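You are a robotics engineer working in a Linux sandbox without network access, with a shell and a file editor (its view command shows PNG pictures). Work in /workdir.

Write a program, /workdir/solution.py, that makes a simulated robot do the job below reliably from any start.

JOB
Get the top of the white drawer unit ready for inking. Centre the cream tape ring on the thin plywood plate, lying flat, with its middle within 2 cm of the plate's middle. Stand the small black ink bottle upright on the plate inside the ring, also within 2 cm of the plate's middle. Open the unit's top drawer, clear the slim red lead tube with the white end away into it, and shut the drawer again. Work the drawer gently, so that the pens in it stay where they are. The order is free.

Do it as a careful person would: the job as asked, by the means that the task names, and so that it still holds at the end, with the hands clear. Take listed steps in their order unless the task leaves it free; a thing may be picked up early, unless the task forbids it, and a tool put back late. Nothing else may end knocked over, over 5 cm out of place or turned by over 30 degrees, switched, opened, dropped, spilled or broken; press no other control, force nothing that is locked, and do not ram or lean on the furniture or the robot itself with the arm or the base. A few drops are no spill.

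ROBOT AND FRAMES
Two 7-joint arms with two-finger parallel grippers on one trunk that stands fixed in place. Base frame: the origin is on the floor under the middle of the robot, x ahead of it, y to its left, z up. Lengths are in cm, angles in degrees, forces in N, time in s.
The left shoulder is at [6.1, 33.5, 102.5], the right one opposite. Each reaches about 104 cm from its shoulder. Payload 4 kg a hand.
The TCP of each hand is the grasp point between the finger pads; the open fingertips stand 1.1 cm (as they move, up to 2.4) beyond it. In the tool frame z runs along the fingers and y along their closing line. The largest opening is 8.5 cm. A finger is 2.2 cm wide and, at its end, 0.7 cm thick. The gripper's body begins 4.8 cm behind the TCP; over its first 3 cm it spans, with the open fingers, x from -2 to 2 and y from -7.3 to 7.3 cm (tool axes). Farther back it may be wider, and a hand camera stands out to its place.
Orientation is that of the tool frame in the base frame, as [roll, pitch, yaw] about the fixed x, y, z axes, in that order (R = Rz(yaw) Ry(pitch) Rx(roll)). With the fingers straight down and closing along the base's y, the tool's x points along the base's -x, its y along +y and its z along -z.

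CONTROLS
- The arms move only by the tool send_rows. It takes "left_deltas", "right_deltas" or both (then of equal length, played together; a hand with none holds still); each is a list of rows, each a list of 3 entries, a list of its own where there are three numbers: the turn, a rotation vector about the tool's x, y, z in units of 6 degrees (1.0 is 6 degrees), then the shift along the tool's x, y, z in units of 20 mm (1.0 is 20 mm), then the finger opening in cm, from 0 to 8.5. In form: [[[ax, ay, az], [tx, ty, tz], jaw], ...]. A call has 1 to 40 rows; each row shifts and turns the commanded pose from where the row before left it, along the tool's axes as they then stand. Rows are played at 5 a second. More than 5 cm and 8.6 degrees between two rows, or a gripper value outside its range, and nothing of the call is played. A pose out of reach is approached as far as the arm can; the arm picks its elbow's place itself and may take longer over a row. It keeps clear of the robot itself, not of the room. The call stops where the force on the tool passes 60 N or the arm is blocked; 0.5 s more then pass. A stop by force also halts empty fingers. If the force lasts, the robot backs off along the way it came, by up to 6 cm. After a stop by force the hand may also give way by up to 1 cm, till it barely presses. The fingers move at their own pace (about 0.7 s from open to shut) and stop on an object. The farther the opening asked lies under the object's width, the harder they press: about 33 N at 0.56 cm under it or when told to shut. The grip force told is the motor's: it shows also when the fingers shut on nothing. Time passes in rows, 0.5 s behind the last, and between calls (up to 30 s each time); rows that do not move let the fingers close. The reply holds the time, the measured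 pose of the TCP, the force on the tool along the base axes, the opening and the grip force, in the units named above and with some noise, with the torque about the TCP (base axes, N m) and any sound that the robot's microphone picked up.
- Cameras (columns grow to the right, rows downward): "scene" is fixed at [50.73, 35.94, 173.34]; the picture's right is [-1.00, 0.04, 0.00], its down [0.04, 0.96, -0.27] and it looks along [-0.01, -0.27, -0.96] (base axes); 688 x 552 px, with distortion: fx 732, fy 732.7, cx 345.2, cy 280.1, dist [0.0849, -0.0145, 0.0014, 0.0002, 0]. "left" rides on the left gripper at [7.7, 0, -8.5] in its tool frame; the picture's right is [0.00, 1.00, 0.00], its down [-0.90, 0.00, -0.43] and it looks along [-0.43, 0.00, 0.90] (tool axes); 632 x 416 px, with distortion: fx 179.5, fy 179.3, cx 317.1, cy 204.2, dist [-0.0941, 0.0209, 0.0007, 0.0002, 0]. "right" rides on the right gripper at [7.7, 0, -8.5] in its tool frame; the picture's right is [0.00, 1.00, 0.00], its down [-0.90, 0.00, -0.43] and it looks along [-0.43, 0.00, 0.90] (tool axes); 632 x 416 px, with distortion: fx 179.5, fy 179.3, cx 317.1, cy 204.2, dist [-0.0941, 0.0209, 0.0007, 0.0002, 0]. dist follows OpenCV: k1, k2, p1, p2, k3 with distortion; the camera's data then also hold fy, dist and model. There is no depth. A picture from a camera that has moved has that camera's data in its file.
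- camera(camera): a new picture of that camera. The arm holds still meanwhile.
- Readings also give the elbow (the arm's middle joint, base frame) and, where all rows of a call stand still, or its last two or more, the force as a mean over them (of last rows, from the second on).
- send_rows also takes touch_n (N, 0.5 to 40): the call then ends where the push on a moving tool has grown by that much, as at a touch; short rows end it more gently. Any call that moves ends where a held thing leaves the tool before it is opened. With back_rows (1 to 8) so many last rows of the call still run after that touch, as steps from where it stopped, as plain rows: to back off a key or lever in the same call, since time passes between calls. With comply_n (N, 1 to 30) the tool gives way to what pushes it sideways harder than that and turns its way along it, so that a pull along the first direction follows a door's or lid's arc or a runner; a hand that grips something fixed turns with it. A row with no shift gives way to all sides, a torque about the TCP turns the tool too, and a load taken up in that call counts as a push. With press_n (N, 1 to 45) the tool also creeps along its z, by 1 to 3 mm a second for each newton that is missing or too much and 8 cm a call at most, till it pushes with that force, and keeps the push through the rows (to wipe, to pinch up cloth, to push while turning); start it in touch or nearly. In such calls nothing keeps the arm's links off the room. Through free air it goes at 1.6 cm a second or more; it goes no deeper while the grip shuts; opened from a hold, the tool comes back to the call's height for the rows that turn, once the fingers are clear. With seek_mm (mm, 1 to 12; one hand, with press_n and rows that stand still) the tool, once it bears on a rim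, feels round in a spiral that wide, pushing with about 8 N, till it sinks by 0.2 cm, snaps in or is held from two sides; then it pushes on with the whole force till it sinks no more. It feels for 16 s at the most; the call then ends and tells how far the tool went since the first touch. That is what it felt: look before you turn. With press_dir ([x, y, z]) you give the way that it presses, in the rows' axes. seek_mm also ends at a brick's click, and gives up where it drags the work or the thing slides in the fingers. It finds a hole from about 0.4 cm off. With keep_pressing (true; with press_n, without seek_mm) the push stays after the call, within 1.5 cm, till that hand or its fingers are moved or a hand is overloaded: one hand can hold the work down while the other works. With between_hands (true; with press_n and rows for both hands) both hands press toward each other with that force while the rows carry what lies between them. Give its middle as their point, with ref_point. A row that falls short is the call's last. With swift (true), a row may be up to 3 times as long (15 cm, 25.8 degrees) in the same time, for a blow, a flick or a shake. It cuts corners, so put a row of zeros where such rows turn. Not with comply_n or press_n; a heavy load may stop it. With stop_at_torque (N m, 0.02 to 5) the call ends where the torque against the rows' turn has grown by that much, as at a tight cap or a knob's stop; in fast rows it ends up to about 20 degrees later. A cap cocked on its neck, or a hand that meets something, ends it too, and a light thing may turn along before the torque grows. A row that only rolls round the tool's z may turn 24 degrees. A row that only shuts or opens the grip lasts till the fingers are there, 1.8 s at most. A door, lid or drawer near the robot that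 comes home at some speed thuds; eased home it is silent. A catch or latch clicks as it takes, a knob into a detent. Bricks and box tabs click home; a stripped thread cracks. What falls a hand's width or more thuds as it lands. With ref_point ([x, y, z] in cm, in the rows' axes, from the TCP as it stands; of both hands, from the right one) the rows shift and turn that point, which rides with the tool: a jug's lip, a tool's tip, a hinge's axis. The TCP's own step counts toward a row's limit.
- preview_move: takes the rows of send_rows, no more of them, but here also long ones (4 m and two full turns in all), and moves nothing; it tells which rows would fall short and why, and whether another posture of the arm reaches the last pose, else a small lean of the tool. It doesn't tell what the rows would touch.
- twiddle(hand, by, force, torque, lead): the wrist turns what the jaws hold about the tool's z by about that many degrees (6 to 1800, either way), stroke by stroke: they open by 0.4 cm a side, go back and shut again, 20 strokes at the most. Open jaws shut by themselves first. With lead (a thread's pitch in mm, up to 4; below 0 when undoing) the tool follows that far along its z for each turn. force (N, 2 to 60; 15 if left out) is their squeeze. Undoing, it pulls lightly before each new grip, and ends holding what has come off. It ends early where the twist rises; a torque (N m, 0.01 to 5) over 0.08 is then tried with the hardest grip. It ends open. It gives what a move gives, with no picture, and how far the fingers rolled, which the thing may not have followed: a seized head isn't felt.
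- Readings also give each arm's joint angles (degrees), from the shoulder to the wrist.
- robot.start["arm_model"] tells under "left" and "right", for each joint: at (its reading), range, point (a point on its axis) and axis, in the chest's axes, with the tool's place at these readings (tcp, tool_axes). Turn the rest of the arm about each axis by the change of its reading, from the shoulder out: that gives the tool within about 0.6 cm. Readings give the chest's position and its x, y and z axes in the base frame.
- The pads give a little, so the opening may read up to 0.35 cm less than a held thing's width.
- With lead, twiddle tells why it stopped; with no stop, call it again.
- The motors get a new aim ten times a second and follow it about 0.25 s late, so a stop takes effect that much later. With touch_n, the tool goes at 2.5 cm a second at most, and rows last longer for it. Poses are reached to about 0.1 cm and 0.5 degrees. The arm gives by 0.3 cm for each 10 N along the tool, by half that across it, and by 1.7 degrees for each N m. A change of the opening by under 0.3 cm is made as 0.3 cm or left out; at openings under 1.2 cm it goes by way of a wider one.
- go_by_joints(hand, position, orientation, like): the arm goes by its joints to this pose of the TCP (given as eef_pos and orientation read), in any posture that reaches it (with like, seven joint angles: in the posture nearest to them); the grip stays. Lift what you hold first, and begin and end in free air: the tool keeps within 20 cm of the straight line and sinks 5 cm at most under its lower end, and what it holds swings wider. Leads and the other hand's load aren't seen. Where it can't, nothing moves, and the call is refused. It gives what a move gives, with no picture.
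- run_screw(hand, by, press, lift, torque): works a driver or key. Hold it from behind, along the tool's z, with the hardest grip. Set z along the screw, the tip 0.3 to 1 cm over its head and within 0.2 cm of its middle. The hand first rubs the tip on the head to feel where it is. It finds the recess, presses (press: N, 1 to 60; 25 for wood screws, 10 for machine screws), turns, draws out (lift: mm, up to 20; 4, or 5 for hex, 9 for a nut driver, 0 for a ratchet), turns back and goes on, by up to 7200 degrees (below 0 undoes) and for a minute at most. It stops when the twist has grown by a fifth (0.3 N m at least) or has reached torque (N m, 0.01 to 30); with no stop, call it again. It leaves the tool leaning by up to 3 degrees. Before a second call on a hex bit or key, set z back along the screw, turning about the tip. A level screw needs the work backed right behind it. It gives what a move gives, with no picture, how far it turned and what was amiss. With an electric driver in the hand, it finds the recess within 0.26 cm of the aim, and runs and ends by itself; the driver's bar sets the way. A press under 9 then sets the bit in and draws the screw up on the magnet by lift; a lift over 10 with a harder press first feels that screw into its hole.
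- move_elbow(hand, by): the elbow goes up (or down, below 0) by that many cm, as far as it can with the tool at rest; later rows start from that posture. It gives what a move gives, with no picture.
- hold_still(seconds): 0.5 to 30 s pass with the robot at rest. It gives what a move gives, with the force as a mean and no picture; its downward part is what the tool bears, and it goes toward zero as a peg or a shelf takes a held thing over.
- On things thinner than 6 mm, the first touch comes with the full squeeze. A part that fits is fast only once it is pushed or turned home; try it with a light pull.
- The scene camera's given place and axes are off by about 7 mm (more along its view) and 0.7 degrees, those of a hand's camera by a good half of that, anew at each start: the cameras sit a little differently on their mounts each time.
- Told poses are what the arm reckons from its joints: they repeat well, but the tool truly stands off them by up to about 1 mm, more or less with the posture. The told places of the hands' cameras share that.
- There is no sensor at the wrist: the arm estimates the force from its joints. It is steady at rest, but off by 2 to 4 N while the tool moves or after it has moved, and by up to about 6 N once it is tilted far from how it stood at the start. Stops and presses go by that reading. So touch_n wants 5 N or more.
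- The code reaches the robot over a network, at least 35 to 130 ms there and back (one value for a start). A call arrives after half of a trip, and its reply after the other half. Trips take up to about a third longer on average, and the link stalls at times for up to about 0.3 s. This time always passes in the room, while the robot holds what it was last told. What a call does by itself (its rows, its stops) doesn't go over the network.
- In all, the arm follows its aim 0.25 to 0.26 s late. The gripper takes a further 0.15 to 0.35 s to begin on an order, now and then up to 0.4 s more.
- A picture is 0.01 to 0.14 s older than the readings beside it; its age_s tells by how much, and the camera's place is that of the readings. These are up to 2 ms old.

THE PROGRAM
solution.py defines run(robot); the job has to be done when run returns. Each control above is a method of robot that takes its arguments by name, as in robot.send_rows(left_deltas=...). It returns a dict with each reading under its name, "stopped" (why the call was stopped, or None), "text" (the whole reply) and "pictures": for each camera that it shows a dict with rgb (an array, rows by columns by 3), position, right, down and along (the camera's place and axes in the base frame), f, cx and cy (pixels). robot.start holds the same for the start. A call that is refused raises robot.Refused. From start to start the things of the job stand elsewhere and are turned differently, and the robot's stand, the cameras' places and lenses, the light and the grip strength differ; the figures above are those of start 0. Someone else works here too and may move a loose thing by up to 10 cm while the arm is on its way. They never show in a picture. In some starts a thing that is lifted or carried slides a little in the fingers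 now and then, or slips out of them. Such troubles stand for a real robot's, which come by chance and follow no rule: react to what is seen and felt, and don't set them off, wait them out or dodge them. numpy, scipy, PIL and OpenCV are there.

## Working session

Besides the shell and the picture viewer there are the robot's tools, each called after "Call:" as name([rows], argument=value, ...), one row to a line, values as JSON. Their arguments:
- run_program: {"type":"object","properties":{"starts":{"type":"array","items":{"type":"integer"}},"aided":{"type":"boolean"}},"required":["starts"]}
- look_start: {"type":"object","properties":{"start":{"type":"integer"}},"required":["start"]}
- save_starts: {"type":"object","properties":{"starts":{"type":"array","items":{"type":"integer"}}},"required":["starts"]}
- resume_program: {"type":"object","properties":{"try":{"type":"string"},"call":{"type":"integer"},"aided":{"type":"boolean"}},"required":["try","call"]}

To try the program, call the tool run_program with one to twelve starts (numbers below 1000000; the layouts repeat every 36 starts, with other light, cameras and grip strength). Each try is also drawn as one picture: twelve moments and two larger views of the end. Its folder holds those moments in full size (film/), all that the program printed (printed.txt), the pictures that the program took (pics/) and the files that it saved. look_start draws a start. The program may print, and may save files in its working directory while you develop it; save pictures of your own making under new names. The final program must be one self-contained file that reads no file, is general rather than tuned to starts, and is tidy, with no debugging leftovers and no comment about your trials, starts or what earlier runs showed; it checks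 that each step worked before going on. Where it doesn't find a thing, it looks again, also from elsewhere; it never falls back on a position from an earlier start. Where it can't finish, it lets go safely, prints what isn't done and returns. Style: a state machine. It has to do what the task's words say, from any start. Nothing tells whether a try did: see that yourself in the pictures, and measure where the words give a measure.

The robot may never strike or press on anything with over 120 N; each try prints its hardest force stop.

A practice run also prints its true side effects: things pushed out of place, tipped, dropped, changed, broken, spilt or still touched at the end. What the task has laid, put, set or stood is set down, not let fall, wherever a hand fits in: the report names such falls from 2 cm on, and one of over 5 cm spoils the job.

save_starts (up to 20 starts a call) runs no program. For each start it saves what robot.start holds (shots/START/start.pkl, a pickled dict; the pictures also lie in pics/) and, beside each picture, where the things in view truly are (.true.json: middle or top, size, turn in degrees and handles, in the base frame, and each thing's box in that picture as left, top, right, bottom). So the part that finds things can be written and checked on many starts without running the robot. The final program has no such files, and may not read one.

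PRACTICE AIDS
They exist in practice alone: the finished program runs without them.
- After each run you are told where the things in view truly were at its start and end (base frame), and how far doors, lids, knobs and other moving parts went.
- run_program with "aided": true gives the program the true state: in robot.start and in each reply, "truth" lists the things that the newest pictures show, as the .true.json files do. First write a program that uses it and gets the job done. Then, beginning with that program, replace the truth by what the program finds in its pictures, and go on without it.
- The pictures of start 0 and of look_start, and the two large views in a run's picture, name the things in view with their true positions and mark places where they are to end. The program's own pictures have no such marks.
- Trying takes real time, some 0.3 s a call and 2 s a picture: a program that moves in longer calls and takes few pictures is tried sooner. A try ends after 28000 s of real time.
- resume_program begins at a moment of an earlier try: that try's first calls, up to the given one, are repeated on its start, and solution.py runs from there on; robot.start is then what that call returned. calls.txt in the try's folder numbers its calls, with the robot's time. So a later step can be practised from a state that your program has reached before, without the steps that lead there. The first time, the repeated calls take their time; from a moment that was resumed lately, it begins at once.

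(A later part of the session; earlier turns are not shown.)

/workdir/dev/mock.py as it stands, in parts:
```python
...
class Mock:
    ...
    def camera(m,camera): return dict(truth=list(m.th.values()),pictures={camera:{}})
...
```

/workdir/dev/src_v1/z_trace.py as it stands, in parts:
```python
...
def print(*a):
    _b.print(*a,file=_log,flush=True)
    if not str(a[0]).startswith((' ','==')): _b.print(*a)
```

View /workdir/dev/m180.png

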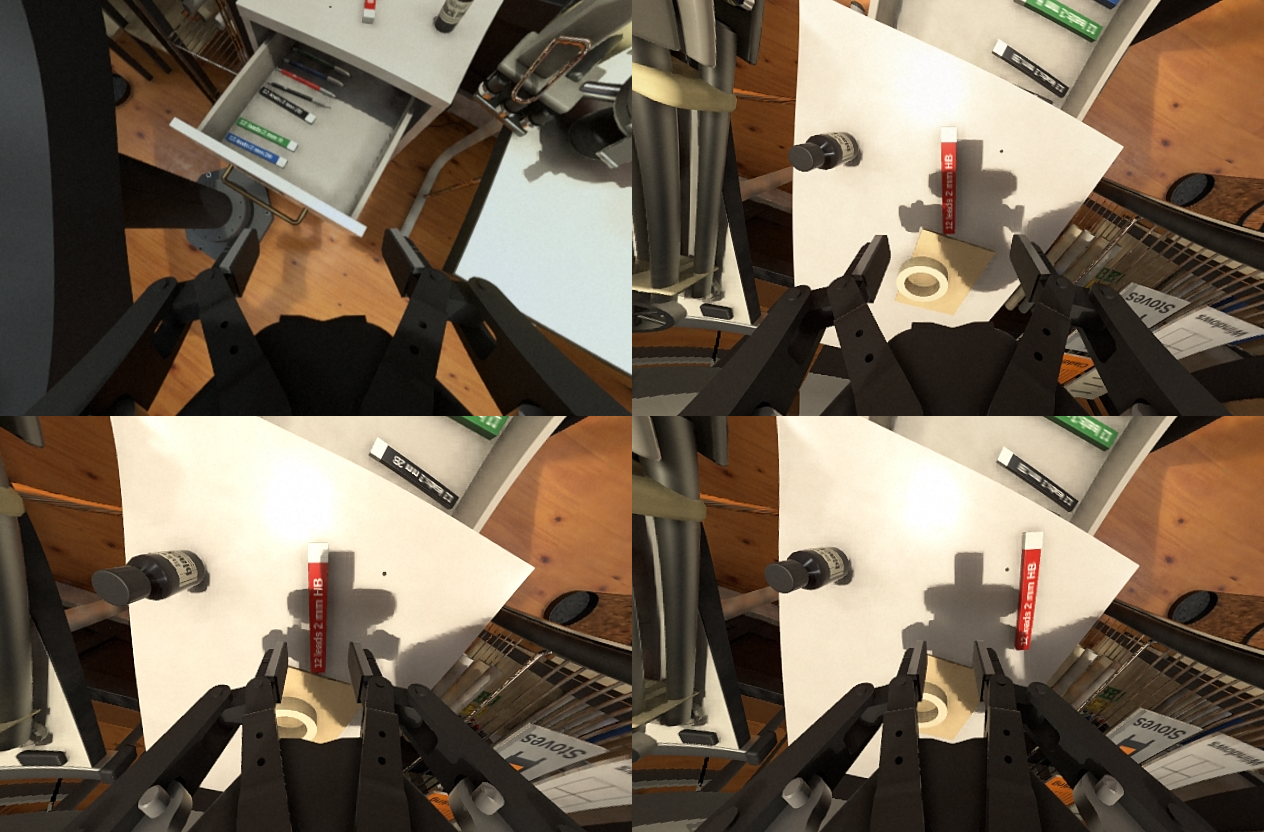

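Call:
run_program(starts=[217,254,292,331,368,407,446,484,523,564,605,647], aided=false)

```text
start 217: the program ran to its end; ended at 196 s after 90 calls; force stops 0; side effects: none; picture: runs/026_start217/film.png
truly, at the start (base frame, cm): drafting tape middle [30.8, 77.0, 71.3], turned 0.0 degrees; plywood blank middle [28.0, 77.0, 70.2], turned 90.0 degrees; ink bottle middle [45.0, 62.0, 73.3], turned 0.0 degrees; white unit top drawer middle [33.0, 70.3, 61.0], slid to 0.6 (shut 0.0, open 38.0); lead tube middle [32.7, 57.6, 70.4], turned -18.0 degrees; ink bottle cap middle [45.0, 62.0, 76.2], turned 0.0 degrees; folded drafting arm middle [68.0, 72.9, 75.3], turned -13.0 degrees; folded drafting arm protractor head middle [68.5, 53.2, 76.6], turned to -0.0 degrees (shut -45.0, open 45.0); white unit second drawer middle [33.0, 68.1, 49.9], slid to 3.0 (shut 0.0, open 38.0)
truly, at the end (base frame, cm): drafting tape middle [27.9, 77.1, 71.3], turned 2.0 degrees; plywood blank middle [28.0, 77.0, 70.2], turned 90.0 degrees; ink bottle middle [27.9, 77.2, 73.7], turned 27.0 degrees; white unit top drawer middle [33.0, 70.9, 61.0], slid to 0.0 (shut 0.0, open 38.0); folded drafting arm protractor head middle [68.5, 53.2, 76.6], turned to -0.0 degrees (shut -45.0, open 45.0); spring clip jaw middle [37.8, 52.3, 48.4], turned to -0.0 degrees (shut 0.0, open 24.0); folded drafting arm middle [68.0, 72.9, 75.3], turned -13.0 degrees; spring clip jaw middle [30.3, 52.4, 48.4], turned to -0.0 degrees (shut 0.0, open 24.0); ink bottle cap middle [27.9, 77.2, 76.6], turned 27.0 degrees; spring clip jaw middle [22.4, 52.3, 48.4], turned to -0.0 degrees (shut 0.0, open 24.0)
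truly, parts that move: white unit top drawer slides from 0 (shut) to 380 (open) mm: 6 at the start, -0 to 219 on the way, 0 at the end; folded drafting arm protractor head turns from -45 (shut) to 45 (open) degrees: -0 at the start, -0 to -0 on the way, -0 at the end; white unit second drawer slides from 0 (shut) to 380 (open) mm: 30 at the start, 30 to 30 on the way, 30 at the end; spring clip jaw turns from 0 (shut) to 24 (open) degrees: -0 at the start, -0 to -0 on the way, -0 at the end; spring clip jaw turns from 0 (shut) to 24 (open) degrees: -0 at the start, -0 to -0 on the way, -0 at the end; spring clip jaw turns from 0 (shut) to 24 (open) degrees: -0 at the start, -0 to -0 on the way, -0 at the end; spring clip jaw turns from 0 (shut) to 24 (open) degrees: -0 at the start, -0 to -0 on the way, -0 at the end; white unit third drawer slides from 0 (shut) to 380 (open) mm: 0 at the start, 0 to 0 on the way, 0 at the end
The job is done.

start 254: the program ran to its end; ended at 226 s after 104 calls; force stops 0; side effects: none; picture: runs/026_start254/film.png
truly, at the start (base frame, cm): drafting tape middle [79.7, 29.2, 71.3], turned -45.0 degrees; plywood blank middle [77.8, 31.1, 70.2], turned 45.0 degrees; ink bottle middle [79.2, 8.5, 73.3], turned -45.0 degrees; white unit top drawer middle [76.6, 22.9, 61.0], slid to 0.6 (shut 0.0, open 38.0); lead tube middle [64.8, 25.6, 70.4], turned 169.0 degrees; ink bottle cap middle [79.2, 8.5, 76.2], turned -45.0 degrees; folded drafting arm protractor head middle [89.6, -14.3, 76.6], turned to -0.0 degrees (shut -45.0, open 45.0); brochure middle [50.4, 58.1, 71.2], turned -45.0 degrees
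truly, at the end (base frame, cm): drafting tape middle [77.8, 31.3, 71.3], turned -43.0 degrees; plywood blank middle [77.8, 31.1, 70.2], turned 45.0 degrees; ink bottle middle [77.8, 31.3, 73.7], turned -30.0 degrees; white unit top drawer middle [77.0, 23.3, 61.0], slid to -0.0 (shut 0.0, open 38.0); spring clip jaw middle [62.1, 12.1, 48.4], turned to -0.0 degrees (shut 0.0, open 24.0); spring clip jaw middle [67.2, 6.8, 48.4], turned to -0.0 degrees (shut 0.0, open 24.0); ink bottle cap middle [77.8, 31.3, 76.6], turned -30.0 degrees; folded drafting arm protractor head middle [89.6, -14.3, 76.6], turned to -0.0 degrees (shut -45.0, open 45.0); spring clip jaw middle [56.3, 17.7, 48.4], turned to -0.0 degrees (shut 0.0, open 24.0)
truly, parts that move: white unit top drawer slides from 0 (shut) to 380 (open) mm: 6 at the start, -0 to 219.9 on the way, -0 at the end; folded drafting arm protractor head turns from -45 (shut) to 45 (open) degrees: -0 at the start, -0 to -0 on the way, -0 at the end; spring clip jaw turns from 0 (shut) to 24 (open) degrees: -0 at the start, -0 to -0 on the way, -0 at the end; spring clip jaw turns from 0 (shut) to 24 (open) degrees: -0 at the start, -0 to -0 on the way, -0 at the end; spring clip jaw turns from 0 (shut) to 24 (open) degrees: -0 at the start, -0 to -0 on the way, -0 at the end; white unit second drawer slides from 0 (shut) to 380 (open) mm: 30 at the start, 30 to 30 on the way, 30 at the end; white unit third drawer slides from 0 (shut) to 380 (open) mm: 0 at the start, 0 to 0 on the way, 0 at the end; spring clip jaw turns from 0 (shut) to 24 (open) degrees: -0 at the start, -0 to -0 on the way, -0 at the end
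The job is done.

start 292: the program ran to its end; ended at 222 s after 97 calls; force stops 0; side effects: none; picture: runs/026_start292/film.png
truly, at the start (base frame, cm): drafting tape middle [72.7, 29.2, 71.3], turned -45.0 degrees; plywood blank middle [70.7, 31.1, 70.2], turned 45.0 degrees; ink bottle middle [72.1, 8.5, 73.3], turned -45.0 degrees; white unit top drawer middle [69.5, 22.9, 61.0], slid to 0.6 (shut 0.0, open 38.0); lead tube middle [54.2, 23.5, 70.4], turned 10.0 degrees; ink bottle cap middle [72.1, 8.5, 76.2], turned -45.0 degrees; folded drafting arm protractor head middle [82.5, -14.3, 76.6], turned to -0.0 degrees (shut -45.0, open 45.0)
truly, at the end (base frame, cm): drafting tape middle [70.8, 31.2, 71.3], turned -43.0 degrees; plywood blank middle [70.7, 31.1, 70.2], turned 45.0 degrees; ink bottle middle [70.9, 31.3, 73.7], turned -27.0 degrees; white unit top drawer middle [69.9, 23.3, 61.0], slid to 0.0 (shut 0.0, open 38.0); spring clip jaw middle [55.0, 12.1, 48.4], turned to -0.0 degrees (shut 0.0, open 24.0); spring clip jaw middle [60.1, 6.8, 48.4], turned to -0.0 degrees (shut 0.0, open 24.0); folded drafting arm protractor head middle [82.5, -14.3, 76.6], turned to -0.0 degrees (shut -45.0, open 45.0); ink bottle cap middle [70.9, 31.3, 76.6], turned -27.0 degrees; spring clip jaw middle [49.2, 17.7, 48.4], turned to -0.0 degrees (shut 0.0, open 24.0)
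truly, parts that move: white unit top drawer slides from 0 (shut) to 380 (open) mm: 6 at the start, -0 to 218.4 on the way, 0 at the end; folded drafting arm protractor head turns from -45 (shut) to 45 (open) degrees: -0 at the start, -0 to -0 on the way, -0 at the end; spring clip jaw turns from 0 (shut) to 24 (open) degrees: -0 at the start, -0 to -0 on the way, -0 at the end; spring clip jaw turns from 0 (shut) to 24 (open) degrees: -0 at the start, -0 to -0 on the way, -0 at the end; spring clip jaw turns from 0 (shut) to 24 (open) degrees: -0 at the start, -0 to -0 on the way, -0 at the end; white unit second drawer slides from 0 (shut) to 380 (open) mm: 30 at the start, 30 to 30 on the way, 30 at the end; white unit third drawer slides from 0 (shut) to 380 (open) mm: 0 at the start, 0 to 0 on the way, 0 at the end; spring clip jaw turns from 0 (shut) to 24 (open) degrees: -0 at the start, -0 to -0 on the way, -0 at the end
The job is done.

start 331: the program ran to its end; ended at 239 s after 96 calls; force stops 0; side effects: none; picture: runs/026_start331/film.png
truly, at the start (base frame, cm): drafting tape middle [72.7, 29.2, 71.3], turned -45.0 degrees; plywood blank middle [70.7, 31.1, 70.2], turned 45.0 degrees; ink bottle middle [72.1, 8.5, 73.3], turned -45.0 degrees; white unit top drawer middle [69.5, 22.9, 61.0], slid to 0.6 (shut 0.0, open 38.0); lead tube middle [55.1, 21.8, 70.4], turned -90.0 degrees; ink bottle cap middle [72.1, 8.5, 76.2], turned -45.0 degrees; folded drafting arm protractor head middle [82.5, -14.3, 76.6], turned to -0.0 degrees (shut -45.0, open 45.0); brochure middle [43.4, 58.1, 71.2], turned -45.0 degrees; white unit second drawer middle [67.9, 21.3, 49.9], slid to 3.0 (shut 0.0, open 38.0); brochure middle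 [59.7, 74.8, 71.2], turned -47.0 degrees
truly, at the end (base frame, cm): drafting tape middle [70.9, 31.2, 71.3], turned -43.0 degrees; plywood blank middle [70.7, 31.1, 70.2], turned 45.0 degrees; ink bottle middle [71.0, 31.2, 73.7], turned -28.0 degrees; white unit top drawer middle [69.9, 23.3, 61.0], slid to -0.0 (shut 0.0, open 38.0); spring clip jaw middle [55.0, 12.1, 48.4], turned to -0.0 degrees (shut 0.0, open 24.0); spring clip jaw middle [60.1, 6.8, 48.4], turned to -0.0 degrees (shut 0.0, open 24.0); folded drafting arm protractor head middle [82.5, -14.3, 76.6], turned to -0.0 degrees (shut -45.0, open 45.0); ink bottle cap middle [71.0, 31.2, 76.6], turned -28.0 degrees; spring clip jaw middle [49.2, 17.7, 48.4], turned to -0.0 degrees (shut 0.0, open 24.0)
truly, parts that move: white unit top drawer slides from 0 (shut) to 380 (open) mm: 6 at the start, 0 to 218.5 on the way, -0 at the end; folded drafting arm protractor head turns from -45 (shut) to 45 (open) degrees: -0 at the start, -0 to -0 on the way, -0 at the end; white unit second drawer slides from 0 (shut) to 380 (open) mm: 30 at the start, 30 to 30 on the way, 30 at the end; spring clip jaw turns from 0 (shut) to 24 (open) degrees: -0 at the start, -0 to -0 on the way, -0 at the end; spring clip jaw turns from 0 (shut) to 24 (open) degrees: -0 at the start, -0 to -0 on the way, -0 at the end; spring clip jaw turns from 0 (shut) to 24 (open) degrees: -0 at the start, -0 to -0 on the way, -0 at the end; white unit third drawer slides from 0 (shut) to 380 (open) mm: 0 at the start, 0 to 0 on the way, 0 at the end; spring clip jaw turns from 0 (shut) to 24 (open) degrees: -0 at the start, -0 to -0 on the way, -0 at the end
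STOW_TUBE: the left hand was stopped: stopped in row 16 (left hand): the held thing left the tool; the commanded pose is now the measured one
The job is done.

start 368: the program ran to its end; ended at 210 s after 96 calls; force stops 0; side effects: none; picture: runs/026_start368/film.png
truly, at the start (base frame, cm): drafting tape middle [76.2, 32.7, 71.3], turned -45.0 degrees; plywood blank middle [74.2, 34.7, 70.2], turned 45.0 degrees; ink bottle middle [75.7, 12.1, 73.3], turned -45.0 degrees; white unit top drawer middle [73.0, 26.4, 61.0], slid to 0.6 (shut 0.0, open 38.0); lead tube middle [66.4, 20.6, 70.4], turned 115.0 degrees; folded drafting arm protractor head middle [86.1, -10.8, 76.6], turned to -0.0 degrees (shut -45.0, open 45.0); ink bottle cap middle [75.7, 12.1, 76.2], turned -45.0 degrees; brochure middle [46.9, 61.6, 71.2], turned -45.0 degrees
truly, at the end (base frame, cm): drafting tape middle [74.2, 34.7, 71.3], turned -44.0 degrees; plywood blank middle [74.2, 34.7, 70.2], turned 45.0 degrees; ink bottle middle [74.4, 34.7, 73.7], turned -27.0 degrees; white unit top drawer middle [73.5, 26.8, 61.0], slid to -0.0 (shut 0.0, open 38.0); spring clip jaw middle [58.5, 15.7, 48.4], turned to -0.0 degrees (shut 0.0, open 24.0); ink bottle cap middle [74.4, 34.7, 76.6], turned -27.0 degrees; spring clip jaw middle [63.7, 10.3, 48.4], turned to -0.0 degrees (shut 0.0, open 24.0); folded drafting arm protractor head middle [86.1, -10.8, 76.6], turned to -0.0 degrees (shut -45.0, open 45.0); spring clip jaw middle [52.8, 21.2, 48.4], turned to -0.0 degrees (shut 0.0, open 24.0)
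truly, parts that move: white unit top drawer slides from 0 (shut) to 380 (open) mm: 6 at the start, -0 to 218.7 on the way, -0 at the end; folded drafting arm protractor head turns from -45 (shut) to 45 (open) degrees: -0 at the start, -0 to -0 on the way, -0 at the end; spring clip jaw turns from 0 (shut) to 24 (open) degrees: -0 at the start, -0 to -0 on the way, -0 at the end; spring clip jaw turns from 0 (shut) to 24 (open) degrees: -0 at the start, -0 to -0 on the way, -0 at the end; spring clip jaw turns from 0 (shut) to 24 (open) degrees: -0 at the start, -0 to -0 on the way, -0 at the end; white unit second drawer slides from 0 (shut) to 380 (open) mm: 30 at the start, 30 to 30 on the way, 30 at the end; white unit third drawer slides from 0 (shut) to 380 (open) mm: 0 at the start, 0 to 0 on the way, 0 at the end; spring clip jaw turns from 0 (shut) to 24 (open) degrees: -0 at the start, -0 to -0 on the way, -0 at the end
The job is done.

start 407: the program ran to its end; ended at 205 s after 99 calls; force stops 0; side effects: none; picture: runs/026_start407/film.png
truly, at the start (base frame, cm): drafting tape middle [72.7, 29.2, 71.3], turned -45.0 degrees; plywood blank middle [70.7, 31.1, 70.2], turned 45.0 degrees; ink bottle middle [72.1, 8.5, 73.3], turned -45.0 degrees; white unit top drawer middle [69.5, 22.8, 61.0], slid to 0.6 (shut 0.0, open 38.0); lead tube middle [61.4, 13.6, 70.4], turned 153.0 degrees; ink bottle cap middle [72.1, 8.5, 76.2], turned -45.0 degrees; folded drafting arm protractor head middle [82.5, -14.3, 76.6], turned to -0.0 degrees (shut -45.0, open 45.0)
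truly, at the end (base frame, cm): drafting tape middle [70.9, 31.3, 71.3], turned -43.0 degrees; plywood blank middle [70.7, 31.1, 70.2], turned 45.0 degrees; ink bottle middle [71.0, 31.4, 73.7], turned -32.0 degrees; white unit top drawer middle [69.9, 23.3, 61.0], slid to 0.0 (shut 0.0, open 38.0); lead tube middle [67.2, 11.5, 59.2], turned -135.0 degrees; folded drafting arm protractor head middle [82.5, -14.3, 76.6], turned to -0.0 degrees (shut -45.0, open 45.0); spring clip jaw middle [60.1, 6.7, 48.4], turned to -0.0 degrees (shut 0.0, open 24.0); folded drafting arm middle [96.1, 0.0, 75.3], turned -58.0 degrees; spring clip jaw middle [55.0, 12.1, 48.4], turned to -0.0 degrees (shut 0.0, open 24.0); ink bottle cap middle [71.0, 31.4, 76.6], turned -32.0 degrees; spring clip jaw middle [49.3, 17.6, 48.4], turned to -0.0 degrees (shut 0.0, open 24.0)
truly, parts that move: white unit top drawer slides from 0 (shut) to 380 (open) mm: 6 at the start, 0 to 219.4 on the way, 0 at the end; folded drafting arm protractor head turns from -45 (shut) to 45 (open) degrees: -0 at the start, -0 to -0 on the way, -0 at the end; spring clip jaw turns from 0 (shut) to 24 (open) degrees: -0 at the start, -0 to -0 on the way, -0 at the end; white unit second drawer slides from 0 (shut) to 380 (open) mm: 30 at the start, 30 to 30 on the way, 30 at the end; spring clip jaw turns from 0 (shut) to 24 (open) degrees: -0 at the start, -0 to -0 on the way, -0 at the end; spring clip jaw turns from 0 (shut) to 24 (open) degrees: -0 at the start, -0 to -0 on the way, -0 at the end; spring clip jaw turns from 0 (shut) to 24 (open) degrees: -0 at the start, -0 to -0 on the way, -0 at the end; white unit third drawer slides from 0 (shut) to 380 (open) mm: 0 at the start, 0 to 0 on the way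, 0 at the end
The job is done.

start 446: the program ran to its end; ended at 217 s after 105 calls; force stops 0; side effects: none; picture: runs/026_start446/film.png
truly, at the start (base frame, cm): drafting tape middle [72.7, 29.2, 71.3], turned -45.0 degrees; plywood blank middle [70.7, 31.1, 70.2], turned 45.0 degrees; ink bottle middle [72.1, 8.5, 73.3], turned -45.0 degrees; white unit top drawer middle [69.5, 22.8, 61.0], slid to 0.6 (shut 0.0, open 38.0); lead tube middle [68.4, 14.8, 70.4], turned -112.0 degrees; folded drafting arm protractor head middle [82.5, -14.3, 76.6], turned to -0.0 degrees (shut -45.0, open 45.0); ink bottle cap middle [72.1, 8.5, 76.2], turned -45.0 degrees; brochure middle [43.4, 58.1, 71.2], turned -45.0 degrees
truly, at the end (base frame, cm): drafting tape middle [70.8, 31.1, 71.3], turned -43.0 degrees; plywood blank middle [70.7, 31.1, 70.2], turned 45.0 degrees; ink bottle middle [70.8, 31.0, 73.7], turned -27.0 degrees; white unit top drawer middle [69.9, 23.3, 61.0], slid to -0.0 (shut 0.0, open 38.0); spring clip jaw middle [55.0, 12.1, 48.4], turned to -0.0 degrees (shut 0.0, open 24.0); ink bottle cap middle [70.8, 31.0, 76.6], turned -27.0 degrees; spring clip jaw middle [60.1, 6.7, 48.4], turned to -0.0 degrees (shut 0.0, open 24.0); folded drafting arm protractor head middle [82.5, -14.3, 76.6], turned to -0.0 degrees (shut -45.0, open 45.0); spring clip jaw middle [49.3, 17.6, 48.4], turned to -0.0 degrees (shut 0.0, open 24.0)
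truly, parts that move: white unit top drawer slides from 0 (shut) to 380 (open) mm: 6 at the start, -0 to 219.6 on the way, -0 at the end; folded drafting arm protractor head turns from -45 (shut) to 45 (open) degrees: -0 at the start, -0 to -0 on the way, -0 at the end; spring clip jaw turns from 0 (shut) to 24 (open) degrees: -0 at the start, -0 to -0 on the way, -0 at the end; spring clip jaw turns from 0 (shut) to 24 (open) degrees: -0 at the start, -0 to -0 on the way, -0 at the end; spring clip jaw turns from 0 (shut) to 24 (open) degrees: -0 at the start, -0 to -0 on the way, -0 at the end; white unit second drawer slides from 0 (shut) to 380 (open) mm: 30 at the start, 30 to 30 on the way, 30 at the end; white unit third drawer slides from 0 (shut) to 380 (open) mm: 0 at the start, 0 to 0 on the way, 0 at the end; spring clip jaw turns from 0 (shut) to 24 (open) degrees: -0 at the start, -0 to -0 on the way, -0 at the end
The job is done.

start 484: the program ran to its end; ended at 218 s after 98 calls; force stops 0; side effects: none; picture: runs/026_start484/film.png
truly, at the start (base frame, cm): drafting tape middle [76.2, 32.7, 71.3], turned -45.0 degrees; plywood blank middle [74.2, 34.6, 70.2], turned 45.0 degrees; ink bottle middle [75.7, 12.0, 73.3], turned -45.0 degrees; white unit top drawer middle [73.1, 26.4, 61.0], slid to 0.6 (shut 0.0, open 38.0); lead tube middle [61.3, 19.0, 70.4], turned -9.0 degrees; folded drafting arm protractor head middle [86.0, -10.8, 76.6], turned to -0.0 degrees (shut -45.0, open 45.0); ink bottle cap middle [75.7, 12.0, 76.2], turned -45.0 degrees
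truly, at the end (base frame, cm): drafting tape middle [74.4, 34.7, 71.3], turned -44.0 degrees; plywood blank middle [74.3, 34.7, 70.2], turned 45.0 degrees; ink bottle middle [74.4, 34.8, 73.7], turned -27.0 degrees; white unit top drawer middle [73.5, 26.8, 61.0], slid to -0.0 (shut 0.0, open 38.0); spring clip jaw middle [58.5, 15.6, 48.4], turned to -0.0 degrees (shut 0.0, open 24.0); spring clip jaw middle [63.7, 10.3, 48.4], turned to -0.0 degrees (shut 0.0, open 24.0); folded drafting arm protractor head middle [86.0, -10.8, 76.6], turned to -0.0 degrees (shut -45.0, open 45.0); ink bottle cap middle [74.4, 34.8, 76.6], turned -27.0 degrees; spring clip jaw middle [52.8, 21.2, 48.4], turned to -0.0 degrees (shut 0.0, open 24.0)
truly, parts that move: white unit top drawer slides from 0 (shut) to 380 (open) mm: 6 at the start, -0 to 220.4 on the way, -0 at the end; folded drafting arm protractor head turns from -45 (shut) to 45 (open) degrees: -0 at the start, -0 to -0 on the way, -0 at the end; spring clip jaw turns from 0 (shut) to 24 (open) degrees: -0 at the start, -0 to -0 on the way, -0 at the end; spring clip jaw turns from 0 (shut) to 24 (open) degrees: -0 at the start, -0 to -0 on the way, -0 at the end; spring clip jaw turns from 0 (shut) to 24 (open) degrees: -0 at the start, -0 to -0 on the way, -0 at the end; white unit second drawer slides from 0 (shut) to 380 (open) mm: 30 at the start, 30 to 30 on the way, 30 at the end; white unit third drawer slides from 0 (shut) to 380 (open) mm: 0 at the start, 0 to 0 on the way, 0 at the end; spring clip jaw turns from 0 (shut) to 24 (open) degrees: -0 at the start, -0 to -0 on the way, -0 at the end
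The job is done.

start 523: the program ran to its end; ended at 195 s after 94 calls; force stops 0; side effects: none; picture: runs/026_start523/film.png
truly, at the start (base frame, cm): drafting tape middle [72.7, 22.1, 71.3], turned -45.0 degrees; plywood blank middle [70.7, 24.0, 70.2], turned 45.0 degrees; ink bottle middle [72.1, 1.4, 73.3], turned -45.0 degrees; white unit top drawer middle [69.5, 15.8, 61.0], slid to 0.6 (shut 0.0, open 38.0); lead tube middle [64.5, 2.7, 70.4], turned 40.0 degrees; ink bottle cap middle [72.1, 1.4, 76.2], turned -45.0 degrees; folded drafting arm protractor head middle [82.5, -21.4, 76.6], turned to -0.0 degrees (shut -45.0, open 45.0); brochure middle [43.4, 51.0, 71.2], turned -45.0 degrees
truly, at the end (base frame, cm): drafting tape middle [70.7, 24.0, 71.3], turned -43.0 degrees; plywood blank middle [70.7, 24.1, 70.2], turned 45.0 degrees; ink bottle middle [70.7, 23.8, 73.7], turned -31.0 degrees; white unit top drawer middle [69.9, 16.2, 61.0], slid to 0.0 (shut 0.0, open 38.0); lead tube middle [68.4, 5.5, 59.2], turned 45.0 degrees; ink bottle cap middle [70.7, 23.8, 76.6], turned -31.0 degrees; folded drafting arm protractor head middle [82.5, -21.4, 76.6], turned to -0.0 degrees (shut -45.0, open 45.0); spring clip jaw middle [55.0, 5.0, 48.4], turned to -0.0 degrees (shut 0.0, open 24.0); spring clip jaw middle [60.1, -0.3, 48.4], turned to -0.0 degrees (shut 0.0, open 24.0); spring clip jaw middle [49.3, 10.6, 48.4], turned to -0.0 degrees (shut 0.0, open 24.0); folded drafting arm middle [96.1, -7.1, 75.3], turned -58.0 degrees
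truly, parts that move: white unit top drawer slides from 0 (shut) to 380 (open) mm: 6 at the start, 0 to 219 on the way, 0 at the end; folded drafting arm protractor head turns from -45 (shut) to 45 (open) degrees: -0 at the start, -0 to -0 on the way, -0 at the end; spring clip jaw turns from 0 (shut) to 24 (open) degrees: -0 at the start, -0 to -0 on the way, -0 at the end; spring clip jaw turns from 0 (shut) to 24 (open) degrees: -0 at the start, -0 to -0 on the way, -0 at the end; spring clip jaw turns from 0 (shut) to 24 (open) degrees: -0 at the start, -0 to -0 on the way, -0 at the end; white unit second drawer slides from 0 (shut) to 380 (open) mm: 30 at the start, 30 to 30 on the way, 30 at the end; white unit third drawer slides from 0 (shut) to 380 (open) mm: 0 at the start, 0 to 0 on the way, 0 at the end; spring clip jaw turns from 0 (shut) to 24 (open) degrees: -0 at the start, -0 to -0 on the way, -0 at the end
The job is done.

start 564: the program ran to its end; ended at 210 s after 90 calls; force stops 0; side effects: none; picture: runs/026_start564/film.png
truly, at the start (base frame, cm): drafting tape middle [72.7, 29.2, 71.3], turned -45.0 degrees; plywood blank middle [70.7, 31.1, 70.2], turned 45.0 degrees; ink bottle middle [72.1, 8.5, 73.3], turned -45.0 degrees; white unit top drawer middle [69.5, 22.8, 61.0], slid to 0.6 (shut 0.0, open 38.0); lead tube middle [60.0, 15.7, 70.4], turned 123.0 degrees; ink bottle cap middle [72.1, 8.5, 76.2], turned -45.0 degrees; folded drafting arm protractor head middle [82.5, -14.3, 76.6], turned to -0.0 degrees (shut -45.0, open 45.0); brochure middle [43.4, 58.1, 71.2], turned -45.0 degrees; folded drafting arm middle [96.1, 0.0, 75.3], turned -58.0 degrees
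truly, at the end (base frame, cm): drafting tape middle [70.8, 31.1, 71.3], turned -43.0 degrees; plywood blank middle [70.7, 31.1, 70.2], turned 45.0 degrees; ink bottle middle [71.0, 31.2, 73.7], turned -26.0 degrees; white unit top drawer middle [69.9, 23.3, 61.0], slid to -0.0 (shut 0.0, open 38.0); spring clip jaw middle [55.0, 12.1, 48.4], turned to -0.0 degrees (shut 0.0, open 24.0); spring clip jaw middle [60.1, 6.7, 48.4], turned to -0.0 degrees (shut 0.0, open 24.0); ink bottle cap middle [71.0, 31.2, 76.6], turned -26.0 degrees; folded drafting arm protractor head middle [82.5, -14.3, 76.6], turned to -0.0 degrees (shut -45.0, open 45.0); spring clip jaw middle [49.3, 17.6, 48.4], turned to -0.0 degrees (shut 0.0, open 24.0)
truly, parts that move: white unit top drawer slides from 0 (shut) to 380 (open) mm: 6 at the start, -0 to 217.4 on the way, -0 at the end; folded drafting arm protractor head turns from -45 (shut) to 45 (open) degrees: -0 at the start, -0 to -0 on the way, -0 at the end; spring clip jaw turns from 0 (shut) to 24 (open) degrees: -0 at the start, -0 to -0 on the way, -0 at the end; spring clip jaw turns from 0 (shut) to 24 (open) degrees: -0 at the start, -0 to -0 on the way, -0 at the end; spring clip jaw turns from 0 (shut) to 24 (open) degrees: -0 at the start, -0 to -0 on the way, -0 at the end; white unit second drawer slides from 0 (shut) to 380 (open) mm: 30 at the start, 30 to 30 on the way, 30 at the end; white unit third drawer slides from 0 (shut) to 380 (open) mm: 0 at the start, 0 to 0 on the way, 0 at the end; spring clip jaw turns from 0 (shut) to 24 (open) degrees: -0 at the start, -0 to -0 on the way, -0 at the end
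The job is done.

start 605: the program ran to its end; ended at 194 s after 90 calls; force stops 0; side effects: none; picture: runs/026_start605/film.png
truly, at the start (base frame, cm): drafting tape middle [76.2, 32.7, 71.3], turned -45.0 degrees; plywood blank middle [74.2, 34.6, 70.2], turned 45.0 degrees; ink bottle middle [75.7, 12.0, 73.3], turned -45.0 degrees; white unit top drawer middle [73.1, 26.4, 61.0], slid to 0.6 (shut 0.0, open 38.0); lead tube middle [57.1, 25.9, 70.4], turned -123.0 degrees; lettering machine p key middle [11.4, 89.7, 81.2], slid to -0.0 (shut 0.0, open 0.3); lettering machine clear key middle [6.9, 86.3, 81.2], slid to -0.0 (shut 0.0, open 0.3); lettering machine l key middle [8.1, 89.1, 81.2], slid to -0.0 (shut 0.0, open 0.3); lettering machine write button middle [13.4, 92.9, 81.2], slid to -0.0 (shut 0.0, open 0.3); lettering machine o key middle [9.4, 91.7, 81.2], slid to -0.0 (shut 0.0, open 0.3); lettering machine k key middle [6.1, 91.1, 81.2], slid to -0.0 (shut 0.0, open 0.3); glue bottle middle [47.6, 94.7, 107.3], turned -51.0 degrees; lettering machine i key middle [7.4, 93.7, 81.2], slid to -0.0 (shut 0.0, open 0.3); lettering machine m key middle [2.8, 90.4, 81.2], slid to -0.0 (shut 0.0, open 0.3); lettering machine j key middle [4.1, 93.1, 81.2], slid to -0.0 (shut 0.0, open 0.3); lettering machine u key middle [5.4, 95.7, 81.2], slid to -0.0 (shut 0.0, open 0.3)
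truly, at the end (base frame, cm): drafting tape middle [74.4, 34.9, 71.3], turned -43.0 degrees; plywood blank middle [74.2, 34.7, 70.2], turned 45.0 degrees; ink bottle middle [74.4, 34.9, 73.7], turned -33.0 degrees; white unit top drawer middle [73.5, 26.8, 61.0], slid to -0.0 (shut 0.0, open 38.0); lead tube middle [72.0, 16.2, 59.2], turned -135.0 degrees; lettering machine clear key middle [6.9, 86.3, 81.2], slid to -0.0 (shut 0.0, open 0.3); lettering machine l key middle [8.1, 89.1, 81.2], slid to -0.0 (shut 0.0, open 0.3); lettering machine p key middle [11.4, 89.7, 81.2], slid to -0.0 (shut 0.0, open 0.3); lettering machine k key middle [6.1, 91.1, 81.2], slid to -0.0 (shut 0.0, open 0.3); lettering machine m key middle [2.8, 90.4, 81.2], slid to -0.0 (shut 0.0, open 0.3); lettering machine o key middle [9.4, 91.7, 81.2], slid to -0.0 (shut 0.0, open 0.3); lettering machine write button middle [13.4, 92.9, 81.2], slid to -0.0 (shut 0.0, open 0.3); lettering machine j key middle [4.1, 93.1, 81.2], slid to -0.0 (shut 0.0, open 0.3); lettering machine i key middle [7.4, 93.7, 81.2], slid to -0.0 (shut 0.0, open 0.3); lettering machine n key middle [0.8, 92.4, 81.2], slid to -0.0 (shut 0.0, open 0.3); spring clip jaw middle [58.5, 15.6, 48.4], turned to -0.0 degrees (shut 0.0, open 24.0)
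truly, parts that move: white unit top drawer slides from 0 (shut) to 380 (open) mm: 6 at the start, -0 to 219.3 on the way, -0 at the end; lettering machine p key slides from 0 (shut) to 3 (open) mm: -0 at the start, -0 to -0 on the way, -0 at the end; lettering machine clear key slides from 0 (shut) to 3 (open) mm: -0 at the start, -0 to -0 on the way, -0 at the end; lettering machine l key slides from 0 (shut) to 3 (open) mm: -0 at the start, -0 to -0 on the way, -0 at the end; lettering machine write button slides from 0 (shut) to 3 (open) mm: -0 at the start, -0 to -0 on the way, -0 at the end; lettering machine o key slides from 0 (shut) to 3 (open) mm: -0 at the start, -0 to -0 on the way, -0 at the end; lettering machine k key slides from 0 (shut) to 3 (open) mm: -0 at the start, -0 to -0 on the way, -0 at the end; lettering machine i key slides from 0 (shut) to 3 (open) mm: -0 at the start, -0 to -0 on the way, -0 at the end
A viewpoint is left out: the left arm did not arrive: stopped (left hand): the arm was blocked (hand on something outside); the commanded pose is now the measured one
The job is done.

start 647: the program ran to its end; ended at 205 s after 98 calls; force stops 0; side effects: none; picture: runs/026_start647/film.png
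truly, at the start (base frame, cm): drafting tape middle [72.7, 29.2, 71.3], turned -45.0 degrees; plywood blank middle [70.7, 31.1, 70.2], turned 45.0 degrees; ink bottle middle [72.1, 8.5, 73.3], turned -45.0 degrees; white unit top drawer middle [69.5, 22.9, 61.0], slid to 0.6 (shut 0.0, open 38.0); lead tube middle [62.6, 14.9, 70.4], turned -130.0 degrees; folded drafting arm protractor head middle [82.5, -14.3, 76.6], turned to -0.0 degrees (shut -45.0, open 45.0); ink bottle cap middle [72.1, 8.5, 76.2], turned -45.0 degrees
truly, at the end (base frame, cm): drafting tape middle [70.8, 31.2, 71.3], turned -43.0 degrees; plywood blank middle [70.7, 31.1, 70.2], turned 45.0 degrees; ink bottle middle [71.1, 31.2, 73.7], turned -33.0 degrees; white unit top drawer middle [69.9, 23.3, 61.0], slid to 0.0 (shut 0.0, open 38.0); lead tube middle [67.4, 11.6, 59.2], turned -135.0 degrees; folded drafting arm protractor head middle [82.5, -14.3, 76.6], turned to -0.0 degrees (shut -45.0, open 45.0); spring clip jaw middle [60.1, 6.8, 48.4], turned to -0.0 degrees (shut 0.0, open 24.0); folded drafting arm middle [96.1, 0.0, 75.3], turned -58.0 degrees; spring clip jaw middle [55.0, 12.1, 48.4], turned to -0.0 degrees (shut 0.0, open 24.0); ink bottle cap middle [71.1, 31.2, 76.6], turned -33.0 degrees; spring clip jaw middle [49.2, 17.7, 48.4], turned to -0.0 degrees (shut 0.0, open 24.0)
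truly, parts that move: white unit top drawer slides from 0 (shut) to 380 (open) mm: 6 at the start, -0 to 219.2 on the way, 0 at the end; folded drafting arm protractor head turns from -45 (shut) to 45 (open) degrees: -0 at the start, -0 to -0 on the way, -0 at the end; spring clip jaw turns from 0 (shut) to 24 (open) degrees: -0 at the start, -0 to -0 on the way, -0 at the end; spring clip jaw turns from 0 (shut) to 24 (open) degrees: -0 at the start, -0 to -0 on the way, -0 at the end; spring clip jaw turns from 0 (shut) to 24 (open) degrees: -0 at the start, -0 to -0 on the way, -0 at the end; white unit second drawer slides from 0 (shut) to 380 (open) mm: 30 at the start, 30 to 30 on the way, 30 at the end; white unit third drawer slides from 0 (shut) to 380 (open) mm: 0 at the start, 0 to 0 on the way, 0 at the end; spring clip jaw turns from 0 (shut) to 24 (open) degrees: -0 at the start, -0 to -0 on the way, -0 at the end
The job is done.
```

View /workdir/runs/026_start605/film.png

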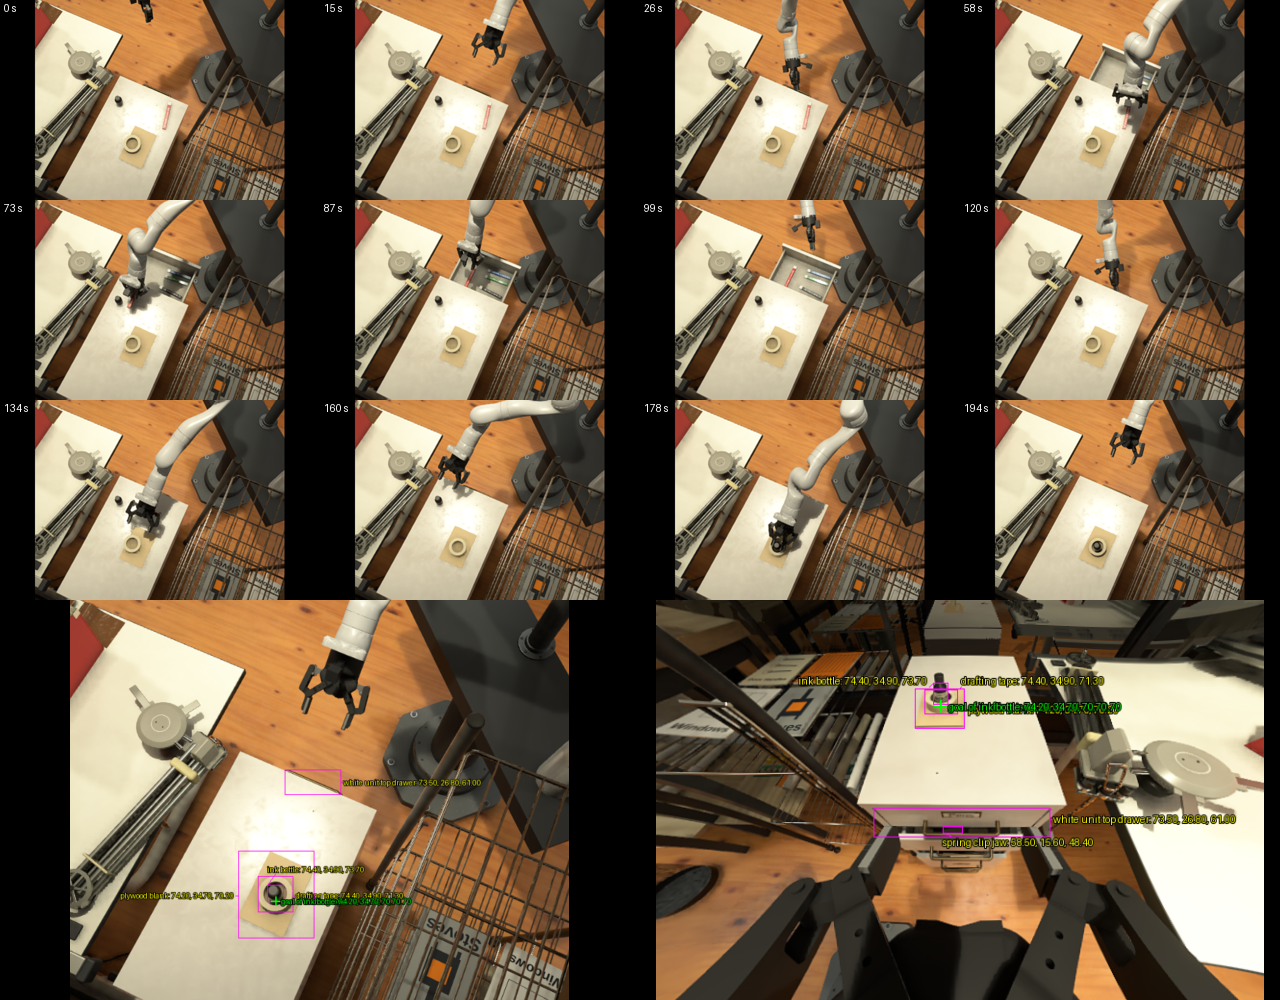

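```bash
cd /workdir/runs/026_start605; head -16 calls.txt | tr '\n' ';'; ls pics | head -16 | tr '\n' ' '; ls film; cat ../../dev/room.py | head -40; cat > /workdir/solution.py <<'EOF'
def run(robot):
    s=robot.start
    print(s['text'][:420])
    robot.camera(camera='left')
EOF
```

```text
1 8.0 s go_by_joints;2 8.1 s camera;3 11.9 s go_by_joints;4 14.8 s go_by_joints;5 20.1 s go_by_joints;6 20.2 s camera;7 22.1 s send_rows;8 23.0 s send_rows;9 23.8 s send_rows;10 26.1 s send_rows;11 27.5 s send_rows;12 38.1 s send_rows;13 39.5 s send_rows;14 41.2 s send_rows;15 41.3 s camera;16 49.0 s go_by_joints;000_left.json 000_left.png 000_right.json 000_right.png 000_scene.json 000_scene.png 003_right.json 003_right.png 009_right.json 009_right.png 020_right.json 020_right.png 024_right.json 024_right.png 027_right.json 027_right.png 00_0s.png
01_15s.png
02_26s.png
03_58s.png
04_73s.png
05_87s.png
06_99s.png
07_120s.png
08_134s.png
09_160s.png
10_178s.png
11_194s.png
from common import *
def R_(s,uv):
    c=start(s)['pictures']['scene'];R,o=hframe(s)
    return R.T@(c['position']-o),R.T@ray(c,[uv])[0]
def m(s,x,y):
    i=s%12; return s,((x-(i%4)*516)/0.75,(y-(i//4)*414)/0.75)
def T(name,l):
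    p,e=tri([R_(*a) for a in l]);print(name,p.round(1),e)
T('pole top',[m(0,430,231),m(8,42,1106),m(11,1570,1139),m(12,74,69),m(13,993,175),m(21,566,932),m(22,1122,873),m(29,656,772),m(28,161,805),m(31,1615,500),m(30,1103,460)])
T('pole foot',[m(0,297,333),m(11,1757,1137),m(12,213,245),m(22,1127,1063),m(10,1210,1098),m(6,1236,680),m(28,232,727)])
T('FL corner',[m(0,312,265),m(1,830,175),m(2,1354,186),m(3,1817,191),m(4,205,581),m(5,708,592),m(9,838,1027),m(25,776,181),m(28,252,705)])
T('FR corner',[m(0,181,149),m(1,677,259),m(2,1201,245),m(3,1742,362),m(4,337,716),m(5,845,699),m(9,681,1042),m(25,773,370),m(28,276,524)])
T('BL corner',[m(10,1157,878),m(21,674,855),m(22,1252,838),m(8,64,858)])
T('BR corner',[m(10,1275,853),m(22,1381,843),m(5,1012,483),m(6,1350,428),m(30,1400,446)])
T('board corner',[m(0,213,52),m(1,591,196),m(2,1132,177),m(7,1629,601),m(9,638,962),m(13,725,44),m(29,914,543)])
for s in range(36):
    R,o=hframe(s);st=start(s);t=truth(s)
    f=lambda p:(R.T@(np.array(p)-o)).round(1).tolist()
    print(s,'base',f([0,0,0])[:2],round(np.degrees(np.arctan2(R[1,0],R[0,0]))),'tube',f(t['lead tube']['centre'])[:2],round((t['lead tube']['yaw']-np.degrees(np.arctan2(R[1,0],R[0,0]))+90)%180-90),'L',f(st['left_eef_pos']),'Lel',f(st['left_elbow']),np.round(st['left_orientation']),np.round(st['right_orientation']))
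print({k:f(v['centre']) for k,v in t.items()})
```

Call:
resume_program(try="runs/026_start605", call=3)

```text
start 605: the program ran to its end; ended at 12 s after 1 calls; force stops 0; side effects: none; picture: runs/027_start605/film.png
truly, at the start (base frame, cm): drafting tape middle [76.2, 32.7, 71.3], turned -45.0 degrees; plywood blank middle [74.2, 34.6, 70.2], turned 45.0 degrees; ink bottle middle [75.7, 12.0, 73.3], turned -45.0 degrees; white unit top drawer middle [73.1, 26.4, 61.0], slid to 0.6 (shut 0.0, open 38.0); lead tube middle [57.1, 25.9, 70.4], turned -123.0 degrees; lettering machine p key middle [11.4, 89.7, 81.2], slid to -0.0 (shut 0.0, open 0.3); lettering machine clear key middle [6.9, 86.3, 81.2], slid to -0.0 (shut 0.0, open 0.3); lettering machine l key middle [8.1, 89.1, 81.2], slid to -0.0 (shut 0.0, open 0.3); lettering machine write button middle [13.4, 92.9, 81.2], slid to -0.0 (shut 0.0, open 0.3); lettering machine o key middle [9.4, 91.7, 81.2], slid to -0.0 (shut 0.0, open 0.3); lettering machine k key middle [6.1, 91.1, 81.2], slid to -0.0 (shut 0.0, open 0.3); glue bottle middle [47.6, 94.7, 107.3], turned -51.0 degrees; lettering machine i key middle [7.4, 93.7, 81.2], slid to -0.0 (shut 0.0, open 0.3); lettering machine m key middle [2.8, 90.4, 81.2], slid to -0.0 (shut 0.0, open 0.3); lettering machine j key middle [4.1, 93.1, 81.2], slid to -0.0 (shut 0.0, open 0.3); lettering machine u key middle [5.4, 95.7, 81.2], slid to -0.0 (shut 0.0, open 0.3)
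truly, at the end (base frame, cm): drafting tape middle [76.2, 32.7, 71.3], turned -45.0 degrees; plywood blank middle [74.2, 34.6, 70.2], turned 45.0 degrees; ink bottle middle [75.7, 12.0, 73.3], turned -45.0 degrees; white unit top drawer middle [73.1, 26.4, 61.0], slid to 0.6 (shut 0.0, open 38.0); lead tube middle [57.1, 25.9, 70.4], turned -123.0 degrees; ink bottle cap middle [75.7, 12.0, 76.2], turned -45.0 degrees; lettering machine clear key middle [6.9, 86.3, 81.2], slid to -0.0 (shut 0.0, open 0.3); lettering machine p key middle [11.4, 89.7, 81.2], slid to -0.0 (shut 0.0, open 0.3); lettering machine l key middle [8.1, 89.1, 81.2], slid to -0.0 (shut 0.0, open 0.3); lettering machine write button middle [13.4, 92.9, 81.2], slid to -0.0 (shut 0.0, open 0.3); lettering machine o key middle [9.4, 91.7, 81.2], slid to -0.0 (shut 0.0, open 0.3); lettering machine k key middle [6.1, 91.1, 81.2], slid to -0.0 (shut 0.0, open 0.3); lettering machine i key middle [7.4, 93.7, 81.2], slid to -0.0 (shut 0.0, open 0.3); lettering machine m key middle [2.8, 90.4, 81.2], slid to -0.0 (shut 0.0, open 0.3); lettering machine j key middle [4.1, 93.1, 81.2], slid to -0.0 (shut 0.0, open 0.3); lettering machine u key middle [5.4, 95.7, 81.2], slid to -0.0 (shut 0.0, open 0.3)
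truly, parts that move: white unit top drawer slides from 0 (shut) to 380 (open) mm: 6 at the start, 6 to 6 on the way, 6 at the end; lettering machine p key slides from 0 (shut) to 3 (open) mm: -0 at the start, -0 to -0 on the way, -0 at the end; lettering machine clear key slides from 0 (shut) to 3 (open) mm: -0 at the start, -0 to -0 on the way, -0 at the end; lettering machine l key slides from 0 (shut) to 3 (open) mm: -0 at the start, -0 to -0 on the way, -0 at the end; lettering machine write button slides from 0 (shut) to 3 (open) mm: -0 at the start, -0 to -0 on the way, -0 at the end; lettering machine o key slides from 0 (shut) to 3 (open) mm: -0 at the start, -0 to -0 on the way, -0 at the end; lettering machine k key slides from 0 (shut) to 3 (open) mm: -0 at the start, -0 to -0 on the way, -0 at the end; lettering machine i key slides from 0 (shut) to 3 (open) mm: -0 at the start, -0 to -0 on the way, -0 at the end
clock: 11.9
left_eef_pos: [16.25, 76.61, 107.52]
left_orientation: [-179.8, 0.4, 179.1]
left_force: [-1.1, -1.0, -0.3]
left_moment: [0.08, -0.08, 0.07]
left_finger_gap: 8.51
left_finger_force: 0.0
left_joint angles: [-69.6, 18.9, 11.2, 78.3, -4.1, 83.3, -98.4]
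left_elbow: [10.32, 46.09, 142.3]
right_eef_pos: [50.68, 5.03, 84.6]
right_orientation: [-179.9, -54.8, 44.9]
right_force: [-5.2, -0.4, 1.7]
right_moment: [0.0
```

Call:
save_starts(starts=[605])

```text
shots/605: start.pkl, pics/000_scene.true.json, pics/000_right.true.json, pics/000_left.true.json
```

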